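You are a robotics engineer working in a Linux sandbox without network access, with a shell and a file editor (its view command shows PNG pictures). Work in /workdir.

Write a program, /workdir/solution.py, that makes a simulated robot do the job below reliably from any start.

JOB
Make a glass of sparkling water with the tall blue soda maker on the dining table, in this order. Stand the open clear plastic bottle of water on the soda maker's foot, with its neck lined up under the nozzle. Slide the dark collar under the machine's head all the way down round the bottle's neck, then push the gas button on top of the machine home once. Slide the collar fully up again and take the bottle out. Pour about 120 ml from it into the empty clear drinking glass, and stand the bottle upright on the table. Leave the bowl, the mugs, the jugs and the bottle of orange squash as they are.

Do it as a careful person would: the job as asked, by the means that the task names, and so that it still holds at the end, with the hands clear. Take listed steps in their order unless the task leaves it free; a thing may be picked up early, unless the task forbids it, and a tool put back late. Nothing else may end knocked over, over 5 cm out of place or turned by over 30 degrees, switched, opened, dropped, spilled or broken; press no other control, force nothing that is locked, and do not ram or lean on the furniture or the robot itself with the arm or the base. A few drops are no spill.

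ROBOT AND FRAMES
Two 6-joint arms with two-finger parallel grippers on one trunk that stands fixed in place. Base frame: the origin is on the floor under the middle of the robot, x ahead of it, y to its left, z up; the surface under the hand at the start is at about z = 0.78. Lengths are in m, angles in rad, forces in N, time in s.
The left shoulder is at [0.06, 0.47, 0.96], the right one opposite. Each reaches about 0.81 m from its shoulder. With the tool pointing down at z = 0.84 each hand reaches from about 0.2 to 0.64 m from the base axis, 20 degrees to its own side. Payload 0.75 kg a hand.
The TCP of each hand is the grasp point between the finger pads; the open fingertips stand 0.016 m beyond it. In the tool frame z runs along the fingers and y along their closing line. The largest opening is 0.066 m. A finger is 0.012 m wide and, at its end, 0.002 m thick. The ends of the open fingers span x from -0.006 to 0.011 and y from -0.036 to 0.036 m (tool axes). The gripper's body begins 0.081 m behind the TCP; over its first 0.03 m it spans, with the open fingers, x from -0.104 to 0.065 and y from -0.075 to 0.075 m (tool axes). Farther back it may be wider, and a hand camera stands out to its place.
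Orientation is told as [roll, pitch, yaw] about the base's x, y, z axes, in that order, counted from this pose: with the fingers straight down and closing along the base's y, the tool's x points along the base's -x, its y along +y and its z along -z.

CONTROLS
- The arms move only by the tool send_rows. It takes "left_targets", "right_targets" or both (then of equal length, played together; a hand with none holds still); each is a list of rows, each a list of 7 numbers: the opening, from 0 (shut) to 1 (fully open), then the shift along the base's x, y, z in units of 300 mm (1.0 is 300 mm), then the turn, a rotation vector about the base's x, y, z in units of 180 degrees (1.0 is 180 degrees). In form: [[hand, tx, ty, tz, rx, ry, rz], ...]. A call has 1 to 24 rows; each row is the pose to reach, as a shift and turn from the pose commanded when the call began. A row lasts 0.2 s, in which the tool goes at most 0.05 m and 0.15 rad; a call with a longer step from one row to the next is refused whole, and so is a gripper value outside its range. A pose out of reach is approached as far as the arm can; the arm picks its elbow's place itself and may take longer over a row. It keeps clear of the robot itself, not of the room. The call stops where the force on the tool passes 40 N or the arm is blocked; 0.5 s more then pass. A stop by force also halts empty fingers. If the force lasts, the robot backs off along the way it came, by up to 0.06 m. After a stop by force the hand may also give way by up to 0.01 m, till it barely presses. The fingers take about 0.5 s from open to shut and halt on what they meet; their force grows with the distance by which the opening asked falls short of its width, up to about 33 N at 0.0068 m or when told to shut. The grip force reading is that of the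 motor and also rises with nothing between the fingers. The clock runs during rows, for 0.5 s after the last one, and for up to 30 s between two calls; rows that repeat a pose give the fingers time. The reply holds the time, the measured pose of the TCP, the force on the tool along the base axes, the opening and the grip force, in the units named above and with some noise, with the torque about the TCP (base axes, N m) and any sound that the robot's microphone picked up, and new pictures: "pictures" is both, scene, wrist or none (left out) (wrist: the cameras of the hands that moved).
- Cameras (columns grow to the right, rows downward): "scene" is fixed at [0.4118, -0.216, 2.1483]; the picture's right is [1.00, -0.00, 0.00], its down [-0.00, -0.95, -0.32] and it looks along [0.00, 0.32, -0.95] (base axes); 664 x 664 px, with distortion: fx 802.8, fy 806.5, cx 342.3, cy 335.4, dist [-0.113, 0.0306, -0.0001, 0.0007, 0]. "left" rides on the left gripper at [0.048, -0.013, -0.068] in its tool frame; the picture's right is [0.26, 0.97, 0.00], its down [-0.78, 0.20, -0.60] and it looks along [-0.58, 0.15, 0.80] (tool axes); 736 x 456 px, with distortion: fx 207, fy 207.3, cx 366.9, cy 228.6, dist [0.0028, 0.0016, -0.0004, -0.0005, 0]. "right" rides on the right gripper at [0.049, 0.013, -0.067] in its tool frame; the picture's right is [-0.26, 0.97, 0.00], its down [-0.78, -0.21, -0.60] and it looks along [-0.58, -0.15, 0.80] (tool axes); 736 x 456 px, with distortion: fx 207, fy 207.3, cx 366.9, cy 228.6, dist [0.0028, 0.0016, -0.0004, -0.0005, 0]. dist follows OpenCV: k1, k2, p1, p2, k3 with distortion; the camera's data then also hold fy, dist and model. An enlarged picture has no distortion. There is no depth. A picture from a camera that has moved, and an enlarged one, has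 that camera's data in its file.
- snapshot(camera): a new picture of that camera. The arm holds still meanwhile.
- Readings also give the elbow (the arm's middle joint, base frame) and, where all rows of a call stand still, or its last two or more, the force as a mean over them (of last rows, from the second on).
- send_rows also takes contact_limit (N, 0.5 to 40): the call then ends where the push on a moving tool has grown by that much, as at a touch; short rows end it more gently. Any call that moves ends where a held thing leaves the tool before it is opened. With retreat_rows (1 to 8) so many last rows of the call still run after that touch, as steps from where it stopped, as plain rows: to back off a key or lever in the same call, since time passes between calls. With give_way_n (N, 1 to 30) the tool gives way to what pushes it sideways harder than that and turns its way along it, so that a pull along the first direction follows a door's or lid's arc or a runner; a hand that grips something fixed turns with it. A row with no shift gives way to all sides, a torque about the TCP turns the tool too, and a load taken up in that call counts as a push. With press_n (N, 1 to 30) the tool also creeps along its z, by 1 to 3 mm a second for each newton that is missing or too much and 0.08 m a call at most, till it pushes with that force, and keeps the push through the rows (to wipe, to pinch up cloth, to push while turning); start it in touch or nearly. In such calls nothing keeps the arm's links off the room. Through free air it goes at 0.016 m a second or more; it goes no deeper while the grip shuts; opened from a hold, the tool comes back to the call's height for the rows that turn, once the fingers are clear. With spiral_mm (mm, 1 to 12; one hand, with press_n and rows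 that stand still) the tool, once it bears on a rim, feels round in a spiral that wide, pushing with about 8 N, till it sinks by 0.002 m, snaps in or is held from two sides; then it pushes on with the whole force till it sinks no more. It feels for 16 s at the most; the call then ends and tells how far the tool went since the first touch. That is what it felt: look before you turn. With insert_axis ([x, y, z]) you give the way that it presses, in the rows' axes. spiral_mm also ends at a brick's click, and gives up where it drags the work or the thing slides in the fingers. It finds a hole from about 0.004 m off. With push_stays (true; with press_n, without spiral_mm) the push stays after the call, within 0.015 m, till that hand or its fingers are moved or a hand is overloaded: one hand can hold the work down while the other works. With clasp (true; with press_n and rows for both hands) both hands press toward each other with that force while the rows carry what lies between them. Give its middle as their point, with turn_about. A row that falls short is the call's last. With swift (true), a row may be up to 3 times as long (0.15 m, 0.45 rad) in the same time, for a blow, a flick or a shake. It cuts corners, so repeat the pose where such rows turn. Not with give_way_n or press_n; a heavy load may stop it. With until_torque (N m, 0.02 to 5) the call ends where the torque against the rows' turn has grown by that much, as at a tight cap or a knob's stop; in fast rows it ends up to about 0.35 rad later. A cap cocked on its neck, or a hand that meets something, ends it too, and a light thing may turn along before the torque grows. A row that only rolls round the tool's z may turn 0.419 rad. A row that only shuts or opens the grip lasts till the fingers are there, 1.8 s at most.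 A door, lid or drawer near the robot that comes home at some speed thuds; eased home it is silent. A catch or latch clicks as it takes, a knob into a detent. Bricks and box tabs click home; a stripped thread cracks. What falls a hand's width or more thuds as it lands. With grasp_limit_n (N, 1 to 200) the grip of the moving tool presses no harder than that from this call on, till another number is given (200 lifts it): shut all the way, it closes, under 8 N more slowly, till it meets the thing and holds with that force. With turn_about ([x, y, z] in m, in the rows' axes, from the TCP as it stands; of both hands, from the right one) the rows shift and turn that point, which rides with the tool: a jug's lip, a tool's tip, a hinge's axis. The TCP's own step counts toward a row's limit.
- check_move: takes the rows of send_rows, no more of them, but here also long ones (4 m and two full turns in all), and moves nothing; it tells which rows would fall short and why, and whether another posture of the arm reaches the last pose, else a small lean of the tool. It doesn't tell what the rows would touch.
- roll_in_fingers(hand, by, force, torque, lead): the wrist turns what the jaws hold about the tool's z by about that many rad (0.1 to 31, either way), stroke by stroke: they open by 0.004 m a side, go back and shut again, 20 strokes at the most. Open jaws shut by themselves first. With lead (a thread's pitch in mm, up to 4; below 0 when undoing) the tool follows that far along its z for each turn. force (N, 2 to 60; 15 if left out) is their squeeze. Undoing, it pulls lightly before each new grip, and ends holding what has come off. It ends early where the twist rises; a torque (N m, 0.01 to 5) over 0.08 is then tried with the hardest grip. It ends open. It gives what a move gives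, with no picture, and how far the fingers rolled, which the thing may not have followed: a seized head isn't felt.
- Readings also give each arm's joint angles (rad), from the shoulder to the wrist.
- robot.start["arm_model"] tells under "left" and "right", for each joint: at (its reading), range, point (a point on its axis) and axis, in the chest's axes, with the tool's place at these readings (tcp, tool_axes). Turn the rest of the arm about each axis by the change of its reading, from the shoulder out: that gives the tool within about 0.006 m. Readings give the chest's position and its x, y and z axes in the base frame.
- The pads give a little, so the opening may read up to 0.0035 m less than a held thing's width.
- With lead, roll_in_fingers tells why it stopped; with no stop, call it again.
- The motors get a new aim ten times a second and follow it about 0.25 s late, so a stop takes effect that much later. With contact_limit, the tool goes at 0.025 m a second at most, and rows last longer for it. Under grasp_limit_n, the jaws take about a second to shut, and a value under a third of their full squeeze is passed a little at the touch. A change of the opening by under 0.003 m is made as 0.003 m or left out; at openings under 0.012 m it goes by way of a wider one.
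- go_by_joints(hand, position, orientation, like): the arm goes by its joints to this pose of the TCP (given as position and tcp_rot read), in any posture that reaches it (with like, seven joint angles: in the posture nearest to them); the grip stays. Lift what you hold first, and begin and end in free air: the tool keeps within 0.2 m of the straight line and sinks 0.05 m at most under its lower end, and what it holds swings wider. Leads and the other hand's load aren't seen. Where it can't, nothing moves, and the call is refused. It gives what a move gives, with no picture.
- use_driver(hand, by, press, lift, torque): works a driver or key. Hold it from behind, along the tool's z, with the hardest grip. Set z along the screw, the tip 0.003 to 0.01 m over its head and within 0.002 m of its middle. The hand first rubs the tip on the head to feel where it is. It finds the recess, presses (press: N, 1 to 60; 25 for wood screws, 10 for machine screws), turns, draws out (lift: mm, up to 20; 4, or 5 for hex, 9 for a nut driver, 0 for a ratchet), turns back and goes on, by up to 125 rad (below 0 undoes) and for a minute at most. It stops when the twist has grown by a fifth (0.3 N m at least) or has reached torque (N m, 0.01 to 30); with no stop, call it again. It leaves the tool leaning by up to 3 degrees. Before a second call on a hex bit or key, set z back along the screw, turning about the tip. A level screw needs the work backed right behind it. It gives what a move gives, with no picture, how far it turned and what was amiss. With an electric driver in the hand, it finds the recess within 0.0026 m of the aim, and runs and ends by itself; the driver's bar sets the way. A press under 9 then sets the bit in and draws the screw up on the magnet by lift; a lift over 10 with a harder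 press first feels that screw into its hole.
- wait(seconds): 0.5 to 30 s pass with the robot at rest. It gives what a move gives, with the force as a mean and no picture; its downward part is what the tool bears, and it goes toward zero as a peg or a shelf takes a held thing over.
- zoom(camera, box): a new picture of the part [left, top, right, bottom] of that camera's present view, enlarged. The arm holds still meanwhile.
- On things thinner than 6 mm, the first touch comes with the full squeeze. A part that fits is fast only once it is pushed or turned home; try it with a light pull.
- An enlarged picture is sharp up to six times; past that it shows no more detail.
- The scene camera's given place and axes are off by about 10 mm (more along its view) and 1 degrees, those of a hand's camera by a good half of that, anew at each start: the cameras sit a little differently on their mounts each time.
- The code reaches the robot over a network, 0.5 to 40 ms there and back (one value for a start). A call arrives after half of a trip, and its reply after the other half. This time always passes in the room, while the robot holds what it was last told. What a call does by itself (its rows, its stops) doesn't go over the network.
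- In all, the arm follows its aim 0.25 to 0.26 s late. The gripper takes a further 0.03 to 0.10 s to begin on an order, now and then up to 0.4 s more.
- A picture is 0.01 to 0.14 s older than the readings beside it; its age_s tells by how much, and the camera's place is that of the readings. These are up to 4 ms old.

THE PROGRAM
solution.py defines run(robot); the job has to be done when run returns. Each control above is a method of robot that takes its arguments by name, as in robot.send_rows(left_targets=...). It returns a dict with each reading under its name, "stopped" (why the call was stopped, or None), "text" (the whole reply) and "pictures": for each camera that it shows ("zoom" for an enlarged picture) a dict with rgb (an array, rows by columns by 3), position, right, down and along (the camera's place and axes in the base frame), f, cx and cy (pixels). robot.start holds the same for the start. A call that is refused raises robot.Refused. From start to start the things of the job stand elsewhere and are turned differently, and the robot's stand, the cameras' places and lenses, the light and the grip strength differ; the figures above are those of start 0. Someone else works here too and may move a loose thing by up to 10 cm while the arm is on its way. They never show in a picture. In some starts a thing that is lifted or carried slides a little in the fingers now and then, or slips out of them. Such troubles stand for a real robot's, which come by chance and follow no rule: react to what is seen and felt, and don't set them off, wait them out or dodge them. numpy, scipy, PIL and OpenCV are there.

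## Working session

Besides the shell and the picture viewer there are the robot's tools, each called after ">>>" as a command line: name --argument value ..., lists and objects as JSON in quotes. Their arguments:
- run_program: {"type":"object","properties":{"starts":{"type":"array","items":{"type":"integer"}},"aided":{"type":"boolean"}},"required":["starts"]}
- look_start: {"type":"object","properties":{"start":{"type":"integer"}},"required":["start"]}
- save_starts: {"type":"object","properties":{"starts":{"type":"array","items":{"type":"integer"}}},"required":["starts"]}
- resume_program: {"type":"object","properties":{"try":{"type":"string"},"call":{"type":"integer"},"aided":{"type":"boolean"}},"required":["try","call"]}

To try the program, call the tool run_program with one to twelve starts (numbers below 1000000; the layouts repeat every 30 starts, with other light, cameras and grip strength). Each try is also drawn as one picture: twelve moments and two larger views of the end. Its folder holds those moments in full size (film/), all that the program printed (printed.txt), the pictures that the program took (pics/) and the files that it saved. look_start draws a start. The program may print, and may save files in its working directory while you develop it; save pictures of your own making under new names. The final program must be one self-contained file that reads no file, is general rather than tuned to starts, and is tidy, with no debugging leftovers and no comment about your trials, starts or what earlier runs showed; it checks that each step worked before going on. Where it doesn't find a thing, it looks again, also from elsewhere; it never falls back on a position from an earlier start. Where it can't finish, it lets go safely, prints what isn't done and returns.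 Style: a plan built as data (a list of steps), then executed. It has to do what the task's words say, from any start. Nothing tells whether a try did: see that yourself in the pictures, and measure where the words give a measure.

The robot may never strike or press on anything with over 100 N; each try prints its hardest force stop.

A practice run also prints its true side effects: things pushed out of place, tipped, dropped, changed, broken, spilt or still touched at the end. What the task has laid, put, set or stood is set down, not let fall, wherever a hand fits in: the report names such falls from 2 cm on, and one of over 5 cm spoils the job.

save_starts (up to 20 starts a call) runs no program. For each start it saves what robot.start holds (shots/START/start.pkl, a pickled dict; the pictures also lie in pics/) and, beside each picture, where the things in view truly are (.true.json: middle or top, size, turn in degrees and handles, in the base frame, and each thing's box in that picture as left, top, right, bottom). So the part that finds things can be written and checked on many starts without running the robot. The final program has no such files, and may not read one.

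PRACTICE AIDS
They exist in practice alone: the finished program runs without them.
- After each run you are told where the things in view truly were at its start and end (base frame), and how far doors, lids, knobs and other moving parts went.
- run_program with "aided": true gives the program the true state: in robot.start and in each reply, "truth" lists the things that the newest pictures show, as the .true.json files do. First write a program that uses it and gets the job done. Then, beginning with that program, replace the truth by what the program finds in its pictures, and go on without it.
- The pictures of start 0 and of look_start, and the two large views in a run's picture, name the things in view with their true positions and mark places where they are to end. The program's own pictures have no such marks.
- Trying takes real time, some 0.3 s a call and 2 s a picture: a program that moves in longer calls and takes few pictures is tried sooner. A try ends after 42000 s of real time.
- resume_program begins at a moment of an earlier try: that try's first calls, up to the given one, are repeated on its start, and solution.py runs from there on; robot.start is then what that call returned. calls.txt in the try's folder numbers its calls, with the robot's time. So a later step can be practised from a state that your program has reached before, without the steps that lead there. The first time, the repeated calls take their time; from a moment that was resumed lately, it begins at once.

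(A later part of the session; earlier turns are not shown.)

>>> run_program --starts '[7,2,6,21]' --aided true

```text
start 7: the program ran to its end; ended at 455 s after 382 calls; force stops 0; side effects: none; picture: runs/022_start7/film.png
truly, at the start (base frame, m): soda bottle middle [0.39, -0.097, 0.894], turned 98.0 degrees; soda maker's seat top [0.59, 0.2, 0.795], turned -90.0 degrees; soda maker collar middle [0.585, 0.2, 1.15], slid to 0.0006 (shut 0.0, open 0.095); soda maker gas button middle [0.61, 0.2, 1.236], slid to -0.0 (shut 0.0, open 0.004); juice glass middle [0.336, 0.462, 0.828], turned 36.0 degrees; dining table top [0.44, -0.08, 0.78], turned 90.0 degrees
truly, at the end (base frame, m): soda bottle middle [0.402, -0.082, 0.894], turned 99.0 degrees; soda maker's seat top [0.561, 0.201, 0.795], turned -92.0 degrees; soda maker collar middle [0.556, 0.201, 1.15], slid to 0.0007 (shut 0.0, open 0.095); soda maker gas button middle [0.581, 0.201, 1.236], slid to -0.0 (shut 0.0, open 0.004); juice glass middle [0.336, 0.462, 0.828], turned 36.0 degrees; dining table top [0.44, -0.08, 0.78], turned 90.0 degrees; soda maker middle [0.596, 0.2, 1.006], turned -92.0 degrees; breakfast bowl middle [0.67, 0.43, 0.81], turned 90.0 degrees
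truly, parts that move: soda maker collar slides from 0 (shut) to 95 (open) mm: 0.6 at the start, 0 to 95 on the way, 0.7 at the end; soda maker gas button slides from 0 (shut) to 4 (open) mm: -0 at the start, -0 to 4 on the way, -0 at the end; salad spinner lid turns from 0 (shut) to 105 (open) degrees: -0 at the start, -0 to -0 on the way, -0 at the end; salad spinner crank turns from 0 (shut) to 360 (open) degrees: -0 at the start, -0 to -0 on the way, -0 at the end; salad spinner basket turns from 0 (shut) to 360 (open) degrees: -0 at the start, -0 to -0 on the way, -0 at the end
bottle [-335.5, -12.8, 342.2] F[8, -10, 2] pitch 3.9 roll 4.1 op 0.0659
   375 locate ('bottle',) -> 1.0 [0.58, 0.59, 0.16] base [-181.7, -286.3, 0.7] bottle true [-159.0, -283.0, 114.0] tilt 0 err [-22.7, -3.1, 0.7]; glass true [-225.0, 261.0, 48.0] tilt 0 err [-27.4, -2.8, -0.5]; collar 0.0007/0.0025
Done: stand the bottle on the table.
   376 locate ('glass',) -> 1.0 [0.46, 0.36, 0.82] bottle true [-159.0, -283.0, 114.0] tilt 0 err [-22.7, -3.1, 0.7]; glass true [-225.0, 261.0, 48.0] tilt 0 err [-27.5, -2.6, -0.5]; collar 0.0007/0.0025
378 t451 swing<rise<AFTER [-233.2, 110.3, 368.2] F[-7, 2, -9] pitch 34.9 roll 35.0 op 0.0659
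379 t453 move<AFTER [-296.0, 142.3, 186.9] F[-2, 3, 8] pitch 50.4 roll 50.5 op 0.0659
   380 look () -> 1.0 [0.8] bottle true [-159.0, -283.0, 114.0] tilt 0 err [-22.9, -2.9, 0.7]; glass true [-225.0, 261.0, 48.0] tilt 0 err [-27.0, -2.3, -0.5]; collar 0.0007/0.0025
382 t455 swing<rise<AFTER [-195.1, 256.1, 367.2] F[-7, -1, -9] pitch 35.1 roll 35.0 op 0.0659

start 2: the program ran to its end; ended at 407 s after 392 calls; force stops 0; side effects: none; picture: runs/022_start2/film.png
truly, at the start (base frame, m): soda bottle middle [0.355, 0.042, 0.894], turned 48.0 degrees; soda maker's seat top [0.59, 0.2, 0.795], turned -90.0 degrees; soda maker collar middle [0.585, 0.2, 1.15], slid to 0.0006 (shut 0.0, open 0.095); soda maker gas button middle [0.61, 0.2, 1.236], slid to -0.0 (shut 0.0, open 0.004); juice glass middle [0.338, 0.342, 0.828], turned 33.0 degrees; dining table top [0.44, -0.08, 0.78], turned 90.0 degrees
truly, at the end (base frame, m): soda bottle middle [0.315, 0.215, 0.894], turned 64.0 degrees; soda maker's seat top [0.565, 0.197, 0.795], turned -90.0 degrees; soda maker collar middle [0.56, 0.197, 1.151], slid to 0.0 (shut 0.0, open 0.095); soda maker gas button middle [0.585, 0.197, 1.236], slid to -0.0 (shut 0.0, open 0.004); juice glass middle [0.338, 0.342, 0.828], turned 33.0 degrees; dining table top [0.44, -0.08, 0.78], turned 90.0 degrees; soda maker middle [0.6, 0.197, 1.006], turned -90.0 degrees
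truly, parts that move: soda maker collar slides from 0 (shut) to 95 (open) mm: 0.6 at the start, -0 to 95 on the way, 0 at the end; soda maker gas button slides from 0 (shut) to 4 (open) mm: -0 at the start, -0 to 4 on the way, -0 at the end
ch 5.2 roll 6.3 op 0.066
384 t401 swing<rise<recover [-220.1, 114.9, 334.9] F[6, -3, -9] pitch 5.2 roll 6.2 op 0.066
   385 look () -> 1.0 [0.84] bottle true [-250.0, 18.0, 114.0] tilt 0 err [-20.3, 5.2, 0.3]; glass true [-227.0, 145.0, 48.0] tilt 0 err [-19.3, 4.0, -0.1]; collar 0.0/-0.0026
Not done: pour 120 ml into the glass; stand the bottle on the table.
   386 locate ('glass',) -> 1.0 [1.0, 1.0, 1.0] bottle true [-250.0, 18.0, 114.0] tilt 0 err [-20.3, 5.2, 0.3]; glass true [-227.0, 145.0, 48.0] tilt 0 err [-19.2, 4.0, -0.1]; collar 0.0/-0.0026
388 t403 swing<rise<AFTER [-306.5, 15.4, 368.6] F[-4, 7, -9] pitch 34.9 roll 35.3 op 0.066
389 t406 move<AFTER [-350.7, 67.9, 188.2] F[0, 4, 8] pitch 50.3 roll 50.6 op 0.066
   390 look () -> 1.0 [0.85] bottle true [-250.0, 18.0, 114.0] tilt 0 err [-20.3, 5.3, 0.3]; glass true [-227.0, 145.0, 48.0] tilt 0 err [-19.1, 4.1, -0.1]; collar 0.0/-0.0026
392 t407 swing<rise<AFTER [-214.1, 133.0, 367.6] F[-8, 1, -9] pitch 35.3 roll 35.7 op 0.066

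start 6: the program ran to its end; ended at 267 s after 260 calls; force stops 6, the hardest at 40 N; side effects: none; picture: runs/022_start6/film.png
truly, at the start (base frame, m): soda bottle middle [0.526, -0.095, 0.894], turned -114.0 degrees; soda maker's seat top [0.59, 0.2, 0.795], turned -90.0 degrees; soda maker collar middle [0.585, 0.2, 1.15], slid to 0.0006 (shut 0.0, open 0.095); soda maker gas button middle [0.61, 0.2, 1.236], slid to -0.0 (shut 0.0, open 0.004); juice glass middle [0.391, 0.236, 0.828], turned -104.0 degrees; dining table top [0.44, -0.08, 0.78], turned 90.0 degrees
truly, at the end (base frame, m): soda bottle middle [0.535, -0.105, 0.894], turned -113.0 degrees; soda maker's seat top [0.59, 0.2, 0.795], turned -90.0 degrees; soda maker collar middle [0.585, 0.2, 1.15], slid to 0.0006 (shut 0.0, open 0.095); soda maker gas button middle [0.61, 0.2, 1.236], slid to -0.0 (shut 0.0, open 0.004); juice glass middle [0.391, 0.236, 0.828], turned -104.0 degrees; dining table top [0.44, -0.08, 0.78], turned 90.0 degrees; soda maker middle [0.625, 0.2, 1.006], turned -90.0 degrees
truly, parts that move: soda maker collar slides from 0 (shut) to 95 (open) mm: 0.6 at the start, 0.6 to 0.6 on the way, 0.6 at the end; soda maker gas button slides from 0 (shut) to 4 (open) mm: -0 at the start, -0 to -0 on the way, -0 at the end; salad spinner lid turns from 0 (shut) to 105 (open) degrees: -0 at the start, -0 to -0 on the way, -0 at the end; salad spinner basket turns from 0 (shut) to 360 (open) degrees: -0 at the start, -0 to -0 on the way, -0 at the end; salad spinner crank turns from 0 (shut) to 360 (open) degrees: -0 at the start, -0 to -0 on the way, -0 at the end
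() -> 1.0 [0.88] bottle true [-55.0, -305.0, 114.0] tilt 0 err [-4.3, -0.9, 0.2]; glass true [-199.0, 36.0, 48.0] tilt 0 err [1.3, -1.9, -0.3]; collar 0.0006/-0.0000
Not done: stand the bottle under the nozzle; slide the collar down; push the gas button; slide the collar up; take the bottle out; pour 120 ml into the glass; stand the bottle on the table.
   254 locate ('glass',) -> 1.0 [0.84, 0.84, 0.84] bottle true [-55.0, -305.0, 114.0] tilt 0 err [-4.3, -0.9, 0.3]; glass true [-199.0, 36.0, 48.0] tilt 0 err [1.3, -2.1, -0.3]; collar 0.0006/-0.0000
256 t264 swing<rise<AFTER [-370.7, -25.2, 367.3] F[-2, 8, -8] pitch 35.1 roll 36.0 op 0.066
257 t266 move<AFTER [-388.3, 4.6, 186.4] F[2, 1, 7] pitch 50.5 roll 51.3 op 0.066
   258 look () -> 1.0 [0.85] bottle true [-55.0, -305.0, 114.0] tilt 0 err [-4.6, -0.5, 0.3]; glass true [-199.0, 36.0, 48.0] tilt 0 err [1.3, -1.8, -0.3]; collar 0.0006/-0.0000
260 t268 swing<rise<AFTER [-257.5, 73.9, 359.7] F[1, -2, -8] pitch 36.4 roll 37.7 op 0.066

start 21: the program ran to its end; ended at 705 s after 693 calls; force stops 0; side effects: soda maker was pushed out of place; picture: runs/022_start21/film.png
truly, at the start (base frame, m): soda bottle middle [0.538, 0.042, 0.894], turned -53.0 degrees; soda maker's seat top [0.59, 0.2, 0.795], turned -90.0 degrees; soda maker collar middle [0.585, 0.2, 1.15], slid to 0.0006 (shut 0.0, open 0.095); soda maker gas button middle [0.61, 0.2, 1.236], slid to -0.0 (shut 0.0, open 0.004); juice glass middle [0.525, 0.362, 0.828], turned 166.0 degrees; dining table top [0.44, -0.08, 0.78], turned 90.0 degrees
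truly, at the end (base frame, m): soda bottle middle [0.384, -0.076, 0.894], turned -71.0 degrees; soda maker's seat top [0.54, 0.204, 0.795], turned -92.0 degrees; soda maker collar middle [0.534, 0.204, 1.15], slid to 0.0003 (shut 0.0, open 0.095); soda maker gas button middle [0.56, 0.203, 1.236], slid to -0.0 (shut 0.0, open 0.004); juice glass middle [0.525, 0.362, 0.828], turned 166.0 degrees; dining table top [0.44, -0.08, 0.78], turned 90.0 degrees; soda maker middle [0.575, 0.203, 1.006], turned -92.0 degrees; breakfast bowl middle [0.67, 0.43, 0.81], turned 90.0 degrees
truly, parts that move: soda maker collar slides from 0 (shut) to 95 (open) mm: 0.6 at the start, -0 to 95 on the way, 0.3 at the end; soda maker gas button slides from 0 (shut) to 4 (open) mm: -0 at the start, -0 to 4 on the way, -0 at the end; salad spinner lid turns from 0 (shut) to 105 (open) degrees: -0 at the start, -0 to -0 on the way, -0 at the end
p 0.0659
685 t698 swing<rise<recover [-215.4, 109.6, 341.5] F[10, -6, 2] pitch 4.6 roll 5.5 op 0.0659
   686 look () -> 1.0 [0.91] bottle true [-156.0, -280.0, 114.0] tilt 0 err [5.3, -4.6, 0.7]; glass true [-15.0, 158.0, 48.0] tilt 0 err [-50.7, 4.3, 0.2]; collar 0.0003/-0.0010
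Not done: pour 120 ml into the glass; stand the bottle on the table.
   687 locate ('glass',) -> 0.0 [0.61, 0.26, 0.61] bottle true [-156.0, -280.0, 114.0] tilt 0 err [5.3, -4.6, 0.7]; glass true [-15.0, 158.0, 48.0] tilt 0 err [-50.7, 4.3, 0.2]; collar 0.0003/-0.0010
689 t701 swing<rise<AFTER [-189.5, 189.5, 368.1] F[-9, 0, -9] pitch 35.1 roll 33.0 op 0.0659
690 t703 move<AFTER [-172.5, 186.7, 189.0] F[-1, -2, 7] pitch 50.3 roll 48.2 op 0.0659
   691 look () -> 1.0 [0.86] bottle true [-156.0, -280.0, 114.0] tilt 0 err [5.2, -4.6, 0.7]; glass true [-15.0, 158.0, 48.0] tilt 0 err [-50.6, 4.3, 0.2]; collar 0.0003/-0.0010
693 t704 swing<rise<AFTER [-184.4, 190.4, 359.2] F[3, 2, -8] pitch 36.6 roll 36.6 op 0.0659
```

```bash
cd /workdir; cat > lg.sh <<'E'
#!/bin/sh
grep -v '^$' /workdir/runs/$1/printed.txt | sed "s/; glass true[^;]*//; s/ bottle true/ B/; s/ op 0.0/ o/" | cut -c1-${2:-170}
E
chmod +x lg.sh; for r in 7 2 6 21; do echo == $r; ./lg.sh 022_start$r | grep "^Done\|^Trying\|^Not" | uniq -c; done; ./lg.sh 022_start7 | grep -n "collar" | grep -v "look ('bottle\|locate" | cut -c1-150 | head -80
```

```text
== 7
      1 Trying to find the soda maker, the bottle and the glass: the glass is not to be seen.
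      1 Done: find the soda maker, the bottle and the glass.
      1 Done: stand the bottle under the nozzle.
      1 Done: slide the collar down.
      1 Done: push the gas button.
      1 Trying to slide the collar up: the collar is not at its stop.
      1 Done: slide the collar up.
      1 Done: take the bottle out.
      1 Done: pour 120 ml into the glass.
      1 Done: stand the bottle on the table.
== 2
      1 Done: find the soda maker, the bottle and the glass.
      1 Trying to stand the bottle under the nozzle: the bottle has been moved.
      1 Done: stand the bottle under the nozzle.
      1 Done: slide the collar down.
      1 Done: push the gas button.
      2 Trying to slide the collar up: the collar is not at its stop.
      1 Done: slide the collar up.
      1 Done: take the bottle out.
      1 Trying to pour 120 ml into the glass: the bottle has slid in the fingers.
      5 Trying to pour 120 ml into the glass: the bottle is not where it was seen.
      1 Not done: pour 120 ml into the glass; stand the bottle on the table.
== 6
      1 Done: find the soda maker, the bottle and the glass.
      2 Trying to stand the bottle under the nozzle: stopped in row 5 (left hand): the force on the tool passed its limit at 40 N (the readings are from after the stop); the comm
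      1 Trying to stand the bottle under the nozzle: stopped in row 2 (left hand): the force on the tool passed its limit at 40 N (the readings are from after the stop); the comm
      1 Trying to stand the bottle under the nozzle: stopped in row 3 (left hand): the force on the tool passed its limit at 40 N (the readings are from after the stop); the comm
      2 Trying to stand the bottle under the nozzle: stopped in row 5 (left hand): the force on the tool passed its limit at 40 N (the readings are from after the stop); the comm
      1 Not done: stand the bottle under the nozzle; slide the collar down; push the gas button; slide the collar up; take the bottle out; pour 120 ml into the glass; stand the b
== 21
      1 Done: find the soda maker, the bottle and the glass.
      1 Trying to stand the bottle under the nozzle: the bottle's neck is not under the nozzle.
      1 Done: stand the bottle under the nozzle.
      1 Done: slide the collar down.
      1 Done: push the gas button.
      3 Trying to slide the collar up: the collar is not at its stop.
      1 Done: slide the collar up.
      1 Trying to take the bottle out: the bottle has slid in the fingers.
      1 Done: take the bottle out.
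      6 Trying to pour 120 ml into the glass: the glass is not to be seen.
      1 Not done: pour 120 ml into the glass; stand the bottle on the table.
40:   51 look () -> 1.0 [0.87] B [-200.0, -297.0, 114.0] tilt 0 err [1.1, -2.4, 0.3]; collar 0.0006/-0.0000
68:   78 look () -> 1.0 [0.97] held [-0.6, -0.1, -0.6] [0.1, 0.3] lean [1.0, 0.1] B [-140.0, -79.0, 137.0] tilt 1 err [0.8, -1.8, 0.6]; collar 0.0006/
100:109 t102 move<go<slide_collar [-149.1, 50.5, 341.7] F[2, 0, -12] pitch -0.7 roll 87.5 o659
101:110 t103 move<go<slide_collar [-149.4, 49.4, 344.0] F[2, 1, -12] pitch -0.7 roll 90.2 o659
103:112 t104 move<go<reach_tab<slide_collar [-147.7, 49.9, 337.8] F[-11, 4, -4] pitch 0.6 roll 90.3 o659
104:113 t106 set_grip<reach_tab<slide_collar [-146.7, 50.4, 337.0] F[-6, 5, -1] pitch 0.8 roll 90.2 o359
105:   114 look ('collar',) -> 1.0 [0.81, 0.68] B [0.0, 1.0, 130.0] tilt 0 err [-0.3, -0.1, -0.7]; collar 0.0007/-0.0000
106:115 t108 move<settle<reach_tab<slide_collar [-96.5, 21.3, 340.8] F[-9, 8, -3] pitch 0.2 roll 90.4 o359
107:   116 look ('collar',) -> 1.0 [0.84, 0.8] B [0.0, 1.0, 130.0] tilt 0 err [-0.2, -0.1, -0.7]; collar 0.0007/-0.0001
108:117 t109 move<glide<reach_tab<slide_collar [-84.5, 15.0, 340.7] F[-10, 8, -1] pitch 0.1 roll 90.2 o359
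109:118 t110 move<glide<reach_tab<slide_collar [-74.0, 6.8, 341.2] F[-13, 6, -3] pitch -0.2 roll 90.2 o359
110:119 t111 move<glide<reach_tab<slide_collar [-61.3, -0.6, 342.2] F[-17, 11, -4] pitch -0.0 roll 89.4 o359
111:120 t112 move<settle<reach_tab<slide_collar [-62.0, -0.5, 341.5] F[14, -10, 0] pitch 0.1 roll 89.8 o359
112:121 t114 set_grip<slide_collar [-62.8, -0.2, 340.5] F[14, -8, 0] pitch -0.0 roll 89.9 o065
113:122 t115 move<push<drive_tab<slide_collar [-62.7, -0.1, 340.4] F[0, -1, 6] pitch -0.0 roll 90.0 o065
114:123 t116 push<drive_tab<slide_collar [-62.8, 0.0, 340.1] F[10, -5, 13] pitch -1.4 roll 90.3 o065
115:124 t118 push<drive_tab<slide_collar [-63.0, 0.3, 337.8] F[13, -5, 17] pitch -2.4 roll 90.2 o065
116:125 t119 push<drive_tab<slide_collar [-63.1, 0.1, 328.4] F[14, -7, 16] pitch -2.5 roll 90.2 o065
117:126 t120 push<drive_tab<slide_collar [-63.2, 0.1, 318.3] F[14, -6, 18] pitch -2.5 roll 90.2 o065
118:127 t121 push<drive_tab<slide_collar [-63.0, -0.0, 309.0] F[13, -5, 16] pitch -2.5 roll 90.1 o065
119:128 t122 push<drive_tab<slide_collar [-63.1, -0.1, 299.3] F[11, -7, 16] pitch -2.5 roll 90.3 o065
120:129 t123 push<drive_tab<slide_collar [-62.8, 0.1, 289.7] F[5, -4, 16] pitch -2.6 roll 90.2 o065
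121:130 t124 push<drive_tab<slide_collar [-63.1, 0.2, 279.6] F[3, -2, 17] pitch -2.6 roll 90.2 o065
122:131 t126 push<drive_tab<slide_collar [-63.2, 0.1, 269.8] F[4, -2, 16] pitch -2.6 roll 90.1 o065
123:132 t127 push<drive_tab<slide_collar [-63.0, -0.0, 259.9] F[-4, 4, 18] pitch -2.6 roll 90.1 o065
124:133 t128 push<drive_tab<slide_collar [-63.1, -0.2, 255.9] F[-6, 5, 17] pitch -2.6 roll 90.0 o065
125:134 t128 push<drive_tab<slide_collar [-63.3, -0.2, 249.7] F[-7, 4, 16] pitch -2.6 roll 90.0 o065
126:135 t129 push<drive_tab<slide_collar [-63.2, -0.1, 244.7] F[-6, 2, 16] pitch -2.9 roll 90.2 o065
127:136 t130 push<drive_tab<slide_collar [-63.3, -0.1, 244.5] F[-2, 0, 19] pitch -3.6 roll 90.2 o067
128:137 t131 push<drive_tab<slide_collar [-63.2, -0.1, 244.4] F[-7, 3, 22] pitch -4.2 roll 90.2 o067
129:138 t133 set_grip<slide_collar [-63.4, -0.2, 244.6] F[-4, 0, 1] pitch -4.0 roll 90.3 o067
130:139 t134 set_grip<slide_collar [-63.5, -0.2, 244.4] F[0, -2, 2] pitch -4.0 roll 90.3 o367
131:140 t136 move<slide_collar [-112.7, 30.9, 243.8] F[10, -8, -8] pitch 0.3 roll 89.7 o367
132:   141 look ('collar',) -> 1.0 [0.65, 0.86] B [0.0, 1.0, 130.0] tilt 0 err [0.4, -0.5, -0.7]; collar 0.095/0.0938
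133:142 t138 move<slide_collar [-156.8, 55.2, 247.5] F[11, -7, -5] pitch -0.0 roll 89.4 o367
134:Done: slide the collar down.
139:   147 look () -> 1.0 [0.83] B [0.0, 1.0, 130.0] tilt 0 err [0.3, -0.4, -0.7]; collar 0.095/0.0937
141:   149 look () -> 1.0 [1.0] B [0.0, 1.0, 130.0] tilt 0 err [0.1, -0.3, -0.7]; collar 0.095/0.0936
158:165 t172 move<go<reach_tab<slide_collar [-150.8, 53.4, 246.2] F[-11, 5, 2] pitch 11.8 roll 86.6 o
159:166 t173 move<go<reach_tab<slide_collar [-148.0, 51.1, 244.6] F[-9, 4, 1] pitch 11.9 roll 88.7 o
160:167 t174 set_grip<reach_tab<slide_collar [-147.5, 51.0, 244.4] F[-7, 5, 2] pitch 11.9 roll 89.2 o359
161:   168 look ('collar',) -> 1.0 [0.75, 0.79] B [0.0, 1.0, 130.0] tilt 0 err [0.1, -0.3, -0.7]; collar 0.095/0.0938
162:169 t176 move<settle<reach_tab<slide_collar [-96.8, 20.9, 247.6] F[-10, 8, -1] pitch 11.6 roll 90.9 o359
163:170 t177 move<settle<reach_tab<slide_collar [-95.8, 19.4, 246.8] F[-9, 7, -2] pitch 12.2 roll 90.3 o359
164:   171 look ('collar',) -> 1.0 [0.62, 0.71] B [0.0, 1.0, 130.0] tilt 0 err [0.1, -0.3, -0.7]; collar 0.095/0.0940
165:172 t179 move<glide<reach_tab<slide_collar [-84.4, 13.7, 247.4] F[-11, 6, 0] pitch 11.9 roll 90.0 o359
166:173 t180 move<glide<reach_tab<slide_collar [-72.3, 6.4, 247.4] F[-11, 8, 0] pitch 11.9 roll 89.9 o359
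167:174 t180 move<glide<reach_tab<slide_collar [-62.6, -0.9, 247.5] F[-12, 7, 0] pitch 11.7 roll 90.4 o359
168:175 t182 set_grip<slide_collar [-61.7, -1.9, 250.4] F[-6, 4, 3] pitch 11.6 roll 89.8 o089
169:176 t183 move<push<drive_tab<slide_collar [-61.8, -2.0, 250.6] F[-2, 3, -13] pitch 11.6 roll 89.4 o086
170:177 t184 push<drive_tab<slide_collar [-61.6, -2.1, 250.8] F[-2, 1, -17] pitch 12.8 roll 88.9 o092
171:178 t186 push<drive_tab<slide_collar [-59.6, -2.0, 260.2] F[12, -5, -10] pitch 10.2 roll 89.1 o081
172:179 t187 push<drive_tab<slide_collar [-59.3, -2.4, 269.8] F[11, -5, -9] pitch 7.0 roll 89.6 o07
173:180 t189 push<drive_tab<slide_collar [-59.0, -2.7, 279.4] F[11, -5, -10] pitch 3.8 roll 89.5 o065
174:181 t190 push<drive_tab<slide_collar [-59.2, -2.5, 289.1] F[9, -5, -9] pitch 1.0 roll 89.4 o065
175:182 t191 push<drive_tab<slide_collar [-59.7, -2.6, 296.9] F[6, -4, -9] pitch -1.4 roll 89.5 o065
176:183 t193 push<drive_tab<slide_collar [-60.0, -2.8, 304.2] F[0, 0, -12] pitch -3.5 roll 89.5 o067
177:184 t194 push<drive_tab<slide_collar [-60.6, -2.8, 312.3] F[-5, 1, -12] pitch -5.7 roll 89.5 o073
178:185 t195 push<drive_tab<slide_collar [-61.4, -3.1, 319.9] F[-11, 5, -14] pitch -7.9 roll 89.7 o078
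179:186 t196 push<drive_tab<slide_collar [-60.3, -2.9, 327.0] F[-9, 4, -16] pitch -9.3 roll 89.9 o084
180:187 t198 push<drive_tab<slide_collar [-60.6, -3.1, 333.5] F[-10, 6, -14] pitch -10.7 roll 90.1 o089
181:188 t198 push<drive_tab<slide_collar [-60.2, -3.0, 339.4] F[-10, 6, -14] pitch -11.9 roll 90.2 o095
182:189 t199 push<drive_tab<slide_collar [-60.1, -2.9, 344.1] F[-10, 6, -14] pitch -13.0 roll 90.2 o1
183:190 t200 push<drive_tab<slide_collar [-59.4, -1.7, 344.7] F[-8, 6, -15] pitch -13.2 roll 89.8 o1
184:191 t201 push<drive_tab<slide_collar [-58.0, 0.5, 346.6] F[-12, 11, -18] pitch -13.8 roll 89.3 o103
185:192 t202 push<drive_tab<slide_collar [-57.5, 0.4, 352.2] F[-15, 12, -16] pitch -15.0 roll 89.3 o119
186:193 t203 push<drive_tab<slide_collar [-57.2, 0.5, 355.3] F[-13, 12, -17] pitch -15.7 roll 89.2 o124
187:194 t204 push<drive_tab<slide_collar [-57.7, -0.0, 359.5] F[-14, 11, -17] pitch -16.6 roll 89.2 o132
188:195 t205 set_grip<slide_collar [-57.4, 0.1, 359.1] F[2, 0, -5] pitch -16.6 roll 89.4 o132
189:196 t207 set_grip<slide_collar [-59.1, -1.6, 359.9] F[0, -2, -4] pitch -16.8 roll 89.2 o362
190:197 t209 move<slide_collar [-114.5, 29.5, 340.6] F[11, -8, -3] pitch -0.1 roll 89.8 o362
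191:   198 look ('collar',) -> 1.0 [0.61, 0.55] B [0.0, 1.0, 130.0] tilt 0 err [2.6, -1.5, -0.7]; collar 0.0/0.0061
192:Trying to slide the collar up: the collar is not at its stop.
197:   203 look () -> 1.0 [0.84] B [0.0, 1.0, 130.0] tilt 0 err [2.2, -1.3, -0.6]; collar 0.0/0.0059
198:204 t220 move<go<reach_tab<slide_collar [-150.0, 51.3, 331.8] F[-9, 8, 0] pitch 1.0 roll 88.4 o659
199:205 t221 move<go<reach_tab<slide_collar [-147.2, 50.1, 331.3] F[-9, 8, -1] pitch 1.1 roll 90.8 o659
200:206 t223 set_grip<reach_tab<slide_collar [-148.1, 48.3, 331.8] F[-10, 3, -1] pitch 0.9 roll 90.9 o359
201:   207 look ('collar',) -> 1.0 [0.71, 0.52] B [0.0, 1.0, 130.0] tilt 0 err [2.4, -1.4, -0.7]; collar 0.0/0.0045
202:208 t225 move<settle<reach_tab<slide_collar [-98.1, 19.3, 337.8] F[-11, 5, -3] pitch 0.6 roll 89.7 o359
203:   209 look ('collar',) -> 1.0 [0.76, 0.54] B [0.0, 1.0, 130.0] tilt 0 err [2.3, -1.4, -0.7]; collar 0.0/0.0037
```

```bash
cd /workdir; ./lg.sh 022_start7 | sed -n '204,245p' | cut -c1-150; echo; ./lg.sh 022_start7 | sed -n '135,157p' | cut -c1-150
```

```text
210 t226 move<glide<reach_tab<slide_collar [-86.7, 14.6, 337.2] F[-10, 7, -3] pitch 0.8 roll 89.9 o359
211 t227 move<glide<reach_tab<slide_collar [-74.9, 8.1, 337.7] F[-10, 9, -3] pitch 0.7 roll 89.8 o359
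212 t228 move<glide<reach_tab<slide_collar [-64.0, -0.1, 340.1] F[-16, 12, -3] pitch 0.4 roll 90.4 o362
213 t229 move<settle<reach_tab<slide_collar [-61.1, -0.9, 341.1] F[-17, 8, -2] pitch 0.5 roll 90.2 o362
214 t230 move<settle<reach_tab<slide_collar [-61.5, -1.2, 340.5] F[-2, 0, 8] pitch 0.3 roll 90.1 o367
215 t231 move<settle<reach_tab<slide_collar [-65.1, -1.4, 338.7] F[6, -7, 0] pitch 0.8 roll 90.2 o362
216 t232 move<settle<reach_tab<slide_collar [-63.4, -1.5, 339.4] F[-19, 6, 0] pitch 0.6 roll 90.1 o362
217 t233 move<settle<reach_tab<slide_collar [-62.3, -1.6, 339.6] F[-17, 6, 1] pitch 0.5 roll 90.1 o365
218 t235 set_grip<slide_collar [-60.8, -1.5, 338.9] F[-11, 3, 3] pitch 0.5 roll 89.8 o065
219 t236 move<push<drive_tab<slide_collar [-60.9, -1.4, 339.1] F[-7, -1, -7] pitch 1.0 roll 89.7 o065
220 t237 push<drive_tab<slide_collar [-60.1, -1.5, 339.6] F[-8, -1, -10] pitch 1.4 roll 89.6 o065
221 t238 push<drive_tab<slide_collar [-59.8, -1.4, 340.3] F[-6, -2, -13] pitch 2.0 roll 89.5 o065
222 t238 push<drive_tab<slide_collar [-59.0, -1.2, 340.9] F[-3, -4, -14] pitch 2.5 roll 89.4 o065
223 t240 push<drive_tab<slide_collar [-58.6, -1.5, 341.2] F[-2, 0, -16] pitch 3.0 roll 89.4 o065
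224 t240 push<drive_tab<slide_collar [-57.4, -1.4, 342.0] F[0, -1, -18] pitch 3.5 roll 89.3 o065
225 t242 set_grip<slide_collar [-57.3, -1.1, 341.8] F[-6, -2, -1] pitch 3.7 roll 89.2 o065
226 t244 set_grip<slide_collar [-57.0, -1.6, 332.6] F[0, 1, 0] pitch 5.2 roll 89.0 o354
227 t245 move<slide_collar [-110.7, 31.2, 337.6] F[10, -8, 2] pitch 0.9 roll 89.3 o365
   228 look ('collar',) -> 1.0 [0.73, 0.72] B [0.0, 1.0, 130.0] tilt 0 err [3.0, -1.5, -0.7]; collar 0.0007/0.0025
229 t247 move<slide_collar [-157.4, 55.3, 338.6] F[11, -6, -1] pitch -0.1 roll 90.1 o365
Done: slide the collar up.
230 t252 move<go<reach_neck<pick_up<take_out [-139.1, 72.3, 233.1] F[1, -2, 3] pitch -0.2 roll 2.6 o365
231 t252 move<go<reach_neck<pick_up<take_out [-139.1, 72.0, 231.0] F[2, -2, 9] pitch 0.1 roll 2.3 o365
232 t254 set_grip<reach_neck<pick_up<take_out [-139.3, 72.1, 230.5] F[0, -2, 9] pitch -0.0 roll 2.3 o659
233 t255 move<settle<reach_neck<pick_up<take_out [-139.7, 69.9, 231.7] F[0, 3, -13] pitch 0.3 roll 2.0 o659
   234 look ('bottle',) -> 1.0 [0.89, 0.65] base [-2.8, 1.8, 15.3] B [0.0, 1.0, 130.0] tilt 0 err [-2.8, 1.0, -0.7]; collar 0.0007/0.0025
235 t257 move<settle<reach_neck<pick_up<take_out [-67.0, 32.5, 237.5] F[-10, 6, 2] pitch -0.4 roll 1.2 o659
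236 t258 move<settle<reach_neck<pick_up<take_out [-64.8, 33.5, 231.2] F[-10, 4, 5] pitch 0.1 roll 0.9 o659
237 t259 move<settle<reach_neck<pick_up<take_out [-65.5, 33.0, 233.4] F[9, -6, -7] pitch 0.2 roll 1.1 o659
   238 look ('bottle',) -> 1.0 [0.69, 0.66] base [-1.5, 0.8, 15.4] B [0.0, 1.0, 130.0] tilt 0 err [-1.5, -0.0, -0.6]; collar 0.0007/0.0025
239 t261 move<glide<reach_neck<pick_up<take_out [-39.6, 20.5, 237.0] F[-11, 7, 1] pitch -1.2 roll 1.4 o659
240 t262 move<glide<reach_neck<pick_up<take_out [-21.4, 11.8, 234.5] F[-11, 8, 2] pitch -0.2 roll 0.6 o659
241 t263 move<glide<reach_neck<pick_up<take_out [-2.1, 0.9, 232.6] F[-11, 8, 2] pitch -0.1 roll 0.5 o659
   242 look ('bottle',) -> 1.0 [0.92, 0.59] base [-0.5, 0.4, 15.4] B [0.0, 1.0, 130.0] tilt 0 err [-0.5, -0.4, -0.6]; collar 0.0007/0.0025
243 t264 move<settle<reach_neck<pick_up<take_out [0.3, 0.7, 232.3] F[13, -8, -8] pitch 0.3 roll 1.0 o659
244 t266 set_grip<pick_up<take_out [0.2, 1.9, 232.5] F[12, -7, -3] pitch 0.4 roll 1.2 o348
245 t267 move<pick_up<take_out [0.2, 1.0, 235.3] F[1, 2, -17] pitch 0.9 roll 1.6 o348
   246 look ('bottle',) -> 1.0 [0.96, 0.61] base [-0.6, -0.8, 16.6] held [-0.5, -0.3, -1.2] [0.2, -1.2] lean [-0.0, 0.4] B [-1.0, 1.0, 132.0] tilt 0 e
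   247 locate ('glass',) -> 0.0 [0.32, 0.14, 0.32] held [-0.5, -0.3, -1.2] [0.2, -1.2] lean [-0.0, 0.4] B [-1.0, 1.0, 133.0] tilt 0 err [0.4, -0.8, -2
248 t269 move<settle<shift<take_out [0.5, -1.0, 239.0] F[1, 0, -17] pitch 1.5 roll 2.0 o348
   249 look ('bottle',) -> 1.0 [0.94, 0.61] base [-0.7, -0.8, 21.1] held [-0.2, -0.3, -1.4] [0.3, -1.5] lean [-0.0, -0.0] B [-1.0, 1.0, 137.0] tilt 1 
250 t270 move<shift<take_out [-18.5, -13.1, 239.3] F[15, -9, -10] pitch 1.6 roll 2.1 o348

143 t142 move<go<push_button [-168.8, 87.0, 396.1] F[2, -1, -10] pitch 0.0 roll 2.9 o367
144 t143 move<go<push_button [-169.4, 87.5, 400.1] F[2, -2, -10] pitch 0.1 roll 0.4 o367
145 t144 set_grip<push_button [-169.5, 87.8, 401.2] F[4, -3, -6] pitch 0.1 roll 0.3 o
146 t146 swing<push_button [-115.8, 68.8, 518.1] F[-10, 6, -14] pitch 26.4 roll 25.9 o
   147 look () -> 1.0 [0.83] B [0.0, 1.0, 130.0] tilt 0 err [0.3, -0.4, -0.7]; collar 0.095/0.0937
148 t149 move<push_button [9.2, 2.4, 505.2] F[-21, 10, -20] pitch 27.6 roll 26.8 o
   149 look () -> 1.0 [1.0] B [0.0, 1.0, 130.0] tilt 0 err [0.1, -0.3, -0.7]; collar 0.095/0.0936
150 t150 move<settle<push_button [12.5, 4.2, 491.6] F[25, -14, 18] pitch 27.6 roll 26.5 o
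151 t151 move<settle<push_button [9.9, 5.2, 495.2] F[24, -13, 18] pitch 26.8 roll 25.7 o
152 t152 move<push<push_button [10.2, 4.9, 493.2] F[24, -12, 18] pitch 26.7 roll 25.6 o
153 t153 push<push_button [9.9, 5.3, 489.3] F[24, -12, 18] pitch 26.8 roll 25.7 o
154 t154 push<push_button [10.1, 5.5, 485.8] F[24, -13, 17] pitch 26.7 roll 25.6 o
155 t155 push<push_button [10.2, 5.4, 482.3] F[22, -12, 16] pitch 26.7 roll 25.6 o
156 t156 push<push_button [9.9, 5.7, 478.0] F[22, -12, 16] pitch 26.8 roll 25.7 o
157 t157 push<push_button [9.8, 6.2, 476.6] F[23, -11, 16] pitch 26.5 roll 25.4 o
158 t158 push<push_button [9.0, 6.7, 475.1] F[21, -11, 15] pitch 26.2 roll 25.1 o
159 t159 push<push_button [8.1, 6.3, 473.6] F[19, -11, 15] pitch 25.9 roll 24.8 o !! None ['heard: click']
160 t160 push<push_button [5.3, 7.5, 472.5] F[17, -9, 17] pitch 25.0 roll 24.0 o
161 t162 wait<push_button [5.2, 7.8, 472.5] F[16, -9, 14] pitch 24.9 roll 23.9 o
162 t163 move<push_button [11.8, 3.5, 514.4] F[-12, 7, -8] pitch 27.1 roll 26.0 o
163 t165 move<push_button [-113.5, 65.5, 526.6] F[11, -8, 13] pitch 26.4 roll 25.4 o
164 t167 swing<rise<push_button [-225.5, 120.0, 340.3] F[9, -6, 4] pitch 4.9 roll 4.1 o
Done: push the gas button.
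```

```bash
cd /workdir; for r in 2 21; do echo == $r; ./lg.sh 022_start$r | awk '/Done: push the gas/{f=1} /Done: slide the collar up/{f=0} f' | grep "drive_tab\|look ('collar\|Trying" | sed 's/<drive_tab<slide_collar//; s/ roll [0-9.]*//; s/ tilt 0//' | cut -c1-125 | head -52; done
```

```text
== 2
   141 look ('collar',) -> 1.0 [0.74, 0.78] B [1.0, -2.0, 130.0] err [1.5, 0.3, -0.7]; collar 0.095/0.0933
   147 look ('collar',) -> 1.0 [0.65, 0.65] B [1.0, -2.0, 130.0] err [1.1, 0.5, -0.7]; collar 0.095/0.0934
152 t161 move<push [-60.4, -1.0, 249.7] F[4, -2, -13] pitch 11.6 o088
153 t162 push [-59.8, -0.7, 249.9] F[1, 0, -18] pitch 12.8 o095
154 t163 push [-59.5, -0.7, 250.9] F[4, -2, -21] pitch 13.9 o099
155 t165 push [-56.3, -0.6, 265.0] F[16, -7, -12] pitch 9.9 o078
156 t166 push [-55.7, -0.8, 275.1] F[15, -6, -12] pitch 6.5 o071
157 t168 push [-56.7, -0.9, 285.7] F[13, -7, -11] pitch 2.9 o065
158 t169 push [-58.1, -1.9, 293.6] F[12, -6, -11] pitch 0.4 o065
159 t170 push [-59.0, -2.2, 301.9] F[6, -4, -13] pitch -2.0 o065
160 t172 push [-59.3, -2.3, 310.0] F[5, 0, -14] pitch -4.3 o068
161 t173 push [-60.0, -2.6, 316.7] F[0, 1, -16] pitch -6.1 o071
162 t174 push [-59.7, -3.6, 327.1] F[-4, 6, -16] pitch -8.3 o078
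163 t175 push [-59.8, -3.5, 333.3] F[-6, 6, -14] pitch -9.6 o082
164 t176 push [-59.8, -3.8, 336.7] F[-5, 4, -15] pitch -10.5 o085
165 t177 push [-59.9, -3.8, 341.8] F[-6, 3, -15] pitch -11.5 o088
166 t178 push [-59.8, -3.7, 343.1] F[-9, 6, -16] pitch -11.7 o092
167 t179 push [-58.4, -1.0, 344.6] F[-10, 7, -18] pitch -12.1 o092
168 t180 push [-57.4, 0.4, 346.5] F[-13, 10, -19] pitch -12.7 o095
169 t180 push [-56.9, -0.1, 351.4] F[-15, 11, -18] pitch -13.7 o105
170 t182 push [-57.4, 0.5, 355.2] F[-16, 10, -18] pitch -14.7 o116
   174 look ('collar',) -> 1.0 [0.62, 0.52] B [1.0, -2.0, 130.0] err [2.7, 0.6, -0.7]; collar 0.0/-0.0064
Trying to slide the collar up: the collar is not at its stop.
   183 look ('collar',) -> 1.0 [0.77, 0.75] B [1.0, -2.0, 130.0] err [2.9, 0.6, -0.7]; collar 0.0/-0.0043
   186 look ('collar',) -> 1.0 [0.82, 0.71] B [1.0, -2.0, 130.0] err [3.0, 0.6, -0.7]; collar 0.0/-0.0038
194 t212 move<push [-62.1, -0.5, 342.5] F[2, -2, 9] pitch -0.8 o065
195 t213 push [-62.2, -0.6, 342.2] F[3, -2, 11] pitch -1.6 o065
196 t214 push [-62.3, -0.2, 341.9] F[6, -3, 14] pitch -2.0 o065
197 t215 push [-62.2, -0.5, 337.5] F[4, -4, 14] pitch -2.1 o065
198 t216 push [-62.3, -0.7, 332.5] F[1, -1, 14] pitch -2.2 o065
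199 t217 push [-62.3, -0.8, 328.1] F[0, -1, 14] pitch -2.2 o065
200 t218 push [-62.3, -1.0, 322.1] F[-1, -1, 13] pitch -2.2 o065
   204 look ('collar',) -> 1.0 [0.74, 0.75] B [2.0, -2.0, 130.0] err [1.9, 0.8, -0.7]; collar 0.0194/0.0164
Trying to slide the collar up: the collar is not at its stop.
   213 look ('collar',) -> 1.0 [0.77, 0.86] B [2.0, -2.0, 130.0] err [2.5, 0.6, -0.7]; collar 0.0194/0.0168
   216 look ('collar',) -> 1.0 [0.75, 0.66] B [2.0, -2.0, 130.0] err [2.7, 0.5, -0.7]; collar 0.0194/0.0168
221 t244 move<push [-60.4, -0.4, 323.4] F[-3, -1, -8] pitch 2.9 o065
222 t245 push [-60.3, -0.4, 323.4] F[-3, 1, -12] pitch 3.1 o065
223 t246 push [-59.6, -0.0, 324.0] F[-4, -1, -12] pitch 3.6 o068
224 t247 push [-58.9, -0.1, 325.0] F[0, 1, -14] pitch 4.1 o068
225 t248 push [-57.4, -0.1, 325.7] F[-1, 1, -19] pitch 4.7 o068
226 t249 push [-56.8, -0.1, 331.9] F[8, -5, -11] pitch 3.2 o065
227 t250 push [-56.9, -0.0, 337.9] F[14, -7, -9] pitch 1.4 o065
228 t251 push [-57.4, -0.6, 343.6] F[12, -8, -8] pitch -0.2 o065
229 t253 push [-58.8, -0.5, 343.2] F[8, -6, -11] pitch -0.8 o065
230 t254 push [-58.8, 0.5, 344.7] F[7, -1, -12] pitch -1.4 o065
   234 look ('collar',) -> 1.0 [0.77, 0.71] B [2.0, -2.0, 130.0] err [3.6, 0.2, -0.7]; collar 0.0/-0.0027
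== 21
   173 look ('collar',) -> 1.0 [0.68, 0.69] B [2.0, 2.0, 130.0] err [0.6, -0.7, -0.6]; collar 0.095/0.0941
   175 look ('collar',) -> 1.0 [0.56, 0.75] B [2.0, 2.0, 130.0] err [0.2, -0.5, -0.6]; collar 0.095/0.0945
180 t193 move<push [-60.8, -1.3, 249.7] F[-2, 2, -12] pitch 12.2 o091
181 t194 push [-60.8, -1.2, 249.8] F[-2, -1, -17] pitch 13.5 o099
182 t196 push [-59.4, -1.3, 251.1] F[1, 0, -22] pitch 14.3 o101
183 t197 push [-56.2, -1.7, 264.8] F[13, -9, -13] pitch 10.6 o082
184 t199 push [-56.7, -2.4, 275.7] F[16, -9, -13] pitch 6.7 o072
185 t200 push [-57.5, -2.9, 285.2] F[18, -8, -14] pitch 3.2 o066
186 t202 push [-58.0, -3.3, 295.4] F[12, -8, -12] pitch 0.4 o066
187 t203 push [-58.8, -3.5, 304.9] F[13, -5, -12] pitch -2.4 o067
188 t204 push [-59.8, -3.6, 312.8] F[6, -4, -14] pitch -4.7 o07
189 t206 push [-60.8, -3.6, 322.1] F[1, -3, -15] pitch -7.4 o077
190 t207 push [-61.7, -3.8, 328.1] F[-4, 0, -16] pitch -8.9 o082
191 t208 push [-60.9, -3.8, 332.6] F[-6, 3, -16] pitch -9.8 o083
192 t208 push [-60.6, -4.1, 337.5] F[-4, 3, -17] pitch -10.6 o09
193 t209 push [-60.0, -4.0, 342.6] F[-7, 3, -19] pitch -11.7 o094
194 t210 push [-59.4, -2.7, 343.5] F[-5, 1, -18] pitch -11.8 o096
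195 t211 push [-57.0, 2.1, 346.3] F[-11, 7, -19] pitch -12.5 o102
196 t212 push [-56.3, 3.2, 350.8] F[-12, 9, -19] pitch -13.5 o11
197 t213 push [-56.1, 3.4, 354.3] F[-11, 12, -20] pitch -14.4 o118
198 t214 push [-56.5, 3.3, 357.3] F[-11, 10, -19] pitch -15.0 o125
   202 look ('collar',) -> 1.0 [0.63, 0.35] B [1.0, 2.0, 130.0] err [4.4, -2.1, -0.5]; collar 0.0/-0.0079
Trying to slide the collar up: the collar is not at its stop.
   211 look ('collar',) -> 1.0 [0.67, 0.51] B [1.0, 2.0, 130.0] err [3.7, -1.8, -0.5]; collar 0.0/-0.0076
   213 look ('collar',) -> 1.0 [0.69, 0.43] B [1.0, 2.0, 130.0] err [3.7, -1.8, -0.6]; collar 0.0/-0.0073
218 t241 move<push [-62.2, -0.9, 340.5] F[-4, 0, 6] pitch -0.1 o066
219 t242 push [-62.4, -1.4, 340.0] F[-6, 4, 6] pitch -0.7 o066
220 t243 push [-62.5, -1.4, 339.9] F[-1, -1, 11] pitch -1.1 o066
221 t244 push [-62.5, -1.5, 339.4] F[-2, -2, 12] pitch -1.9 o067
222 t245 push [-62.3, -1.6, 336.4] F[-3, -2, 15] pitch -2.1 o067
223 t246 push [-62.2, -1.4, 332.1] F[-3, -2, 15] pitch -2.1 o067
224 t246 push [-62.1, -1.6, 326.2] F[-4, -2, 14] pitch -2.1 o067
225 t248 push [-62.2, -1.6, 322.0] F[-5, 0, 14] pitch -2.2 o067
   229 look ('collar',) -> 1.0 [0.65, 0.83] B [1.0, 2.0, 130.0] err [4.2, -1.8, -0.6]; collar 0.0175/0.0147
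Trying to slide the collar up: the collar is not at its stop.
   238 look ('collar',) -> 1.0 [0.66, 0.86] B [1.0, 2.0, 130.0] err [3.4, -1.4, -0.6]; collar 0.0175/0.0145
   241 look ('collar',) -> 1.0 [0.64, 0.71] B [1.0, 2.0, 130.0] err [3.2, -1.3, -0.6]; collar 0.0175/0.0146
246 t275 move<push [-61.2, 0.1, 325.3] F[-3, 2, -6] pitch 2.3 o066
247 t276 push [-60.5, -0.2, 325.9] F[-5, 4, -12] pitch 2.6 o066
248 t277 push [-60.0, -0.4, 326.6] F[-2, 3, -15] pitch 3.2 o066
249 t278 push [-59.4, -0.5, 327.2] F[-1, 2, -16] pitch 3.8 o067
250 t279 push [-59.0, -0.5, 327.3] F[0, 2, -21] pitch 4.3 o067
251 t280 push [-58.7, -0.5, 330.8] F[3, -1, -17] pitch 3.5 o067
252 t281 push [-58.3, -0.8, 338.5] F[6, -2, -14] pitch 1.4 o066
253 t282 push [-58.5, -1.0, 343.1] F[8, -7, -12] pitch 0.1 o066
254 t283 push [-58.3, 0.4, 344.5] F[6, -3, -11] pitch -0.4 o066
255 t284 push [-57.9, 1.4, 349.3] F[6, -1, -11] pitch -2.0 o07
256 t286 push [-58.8, 0.2, 350.8] F[1, 0, -16] pitch -2.5 o074
257 t287 push [-58.9, 0.4, 355.0] F[0, 4, -16] pitch -3.8 o078
   261 look ('collar',) -> 1.0 [0.67, 0.68] B [1.0, 2.0, 130.0] err [7.3, -2.2, -0.6]; collar 0.0/0.0050
Trying to slide the collar up: the collar is not at its stop.
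   270 look ('collar',) -> 1.0 [0.72, 0.52] B [1.0, 2.0, 130.0] err [7.7, -2.3, -0.6]; collar 0.0/0.0035
```

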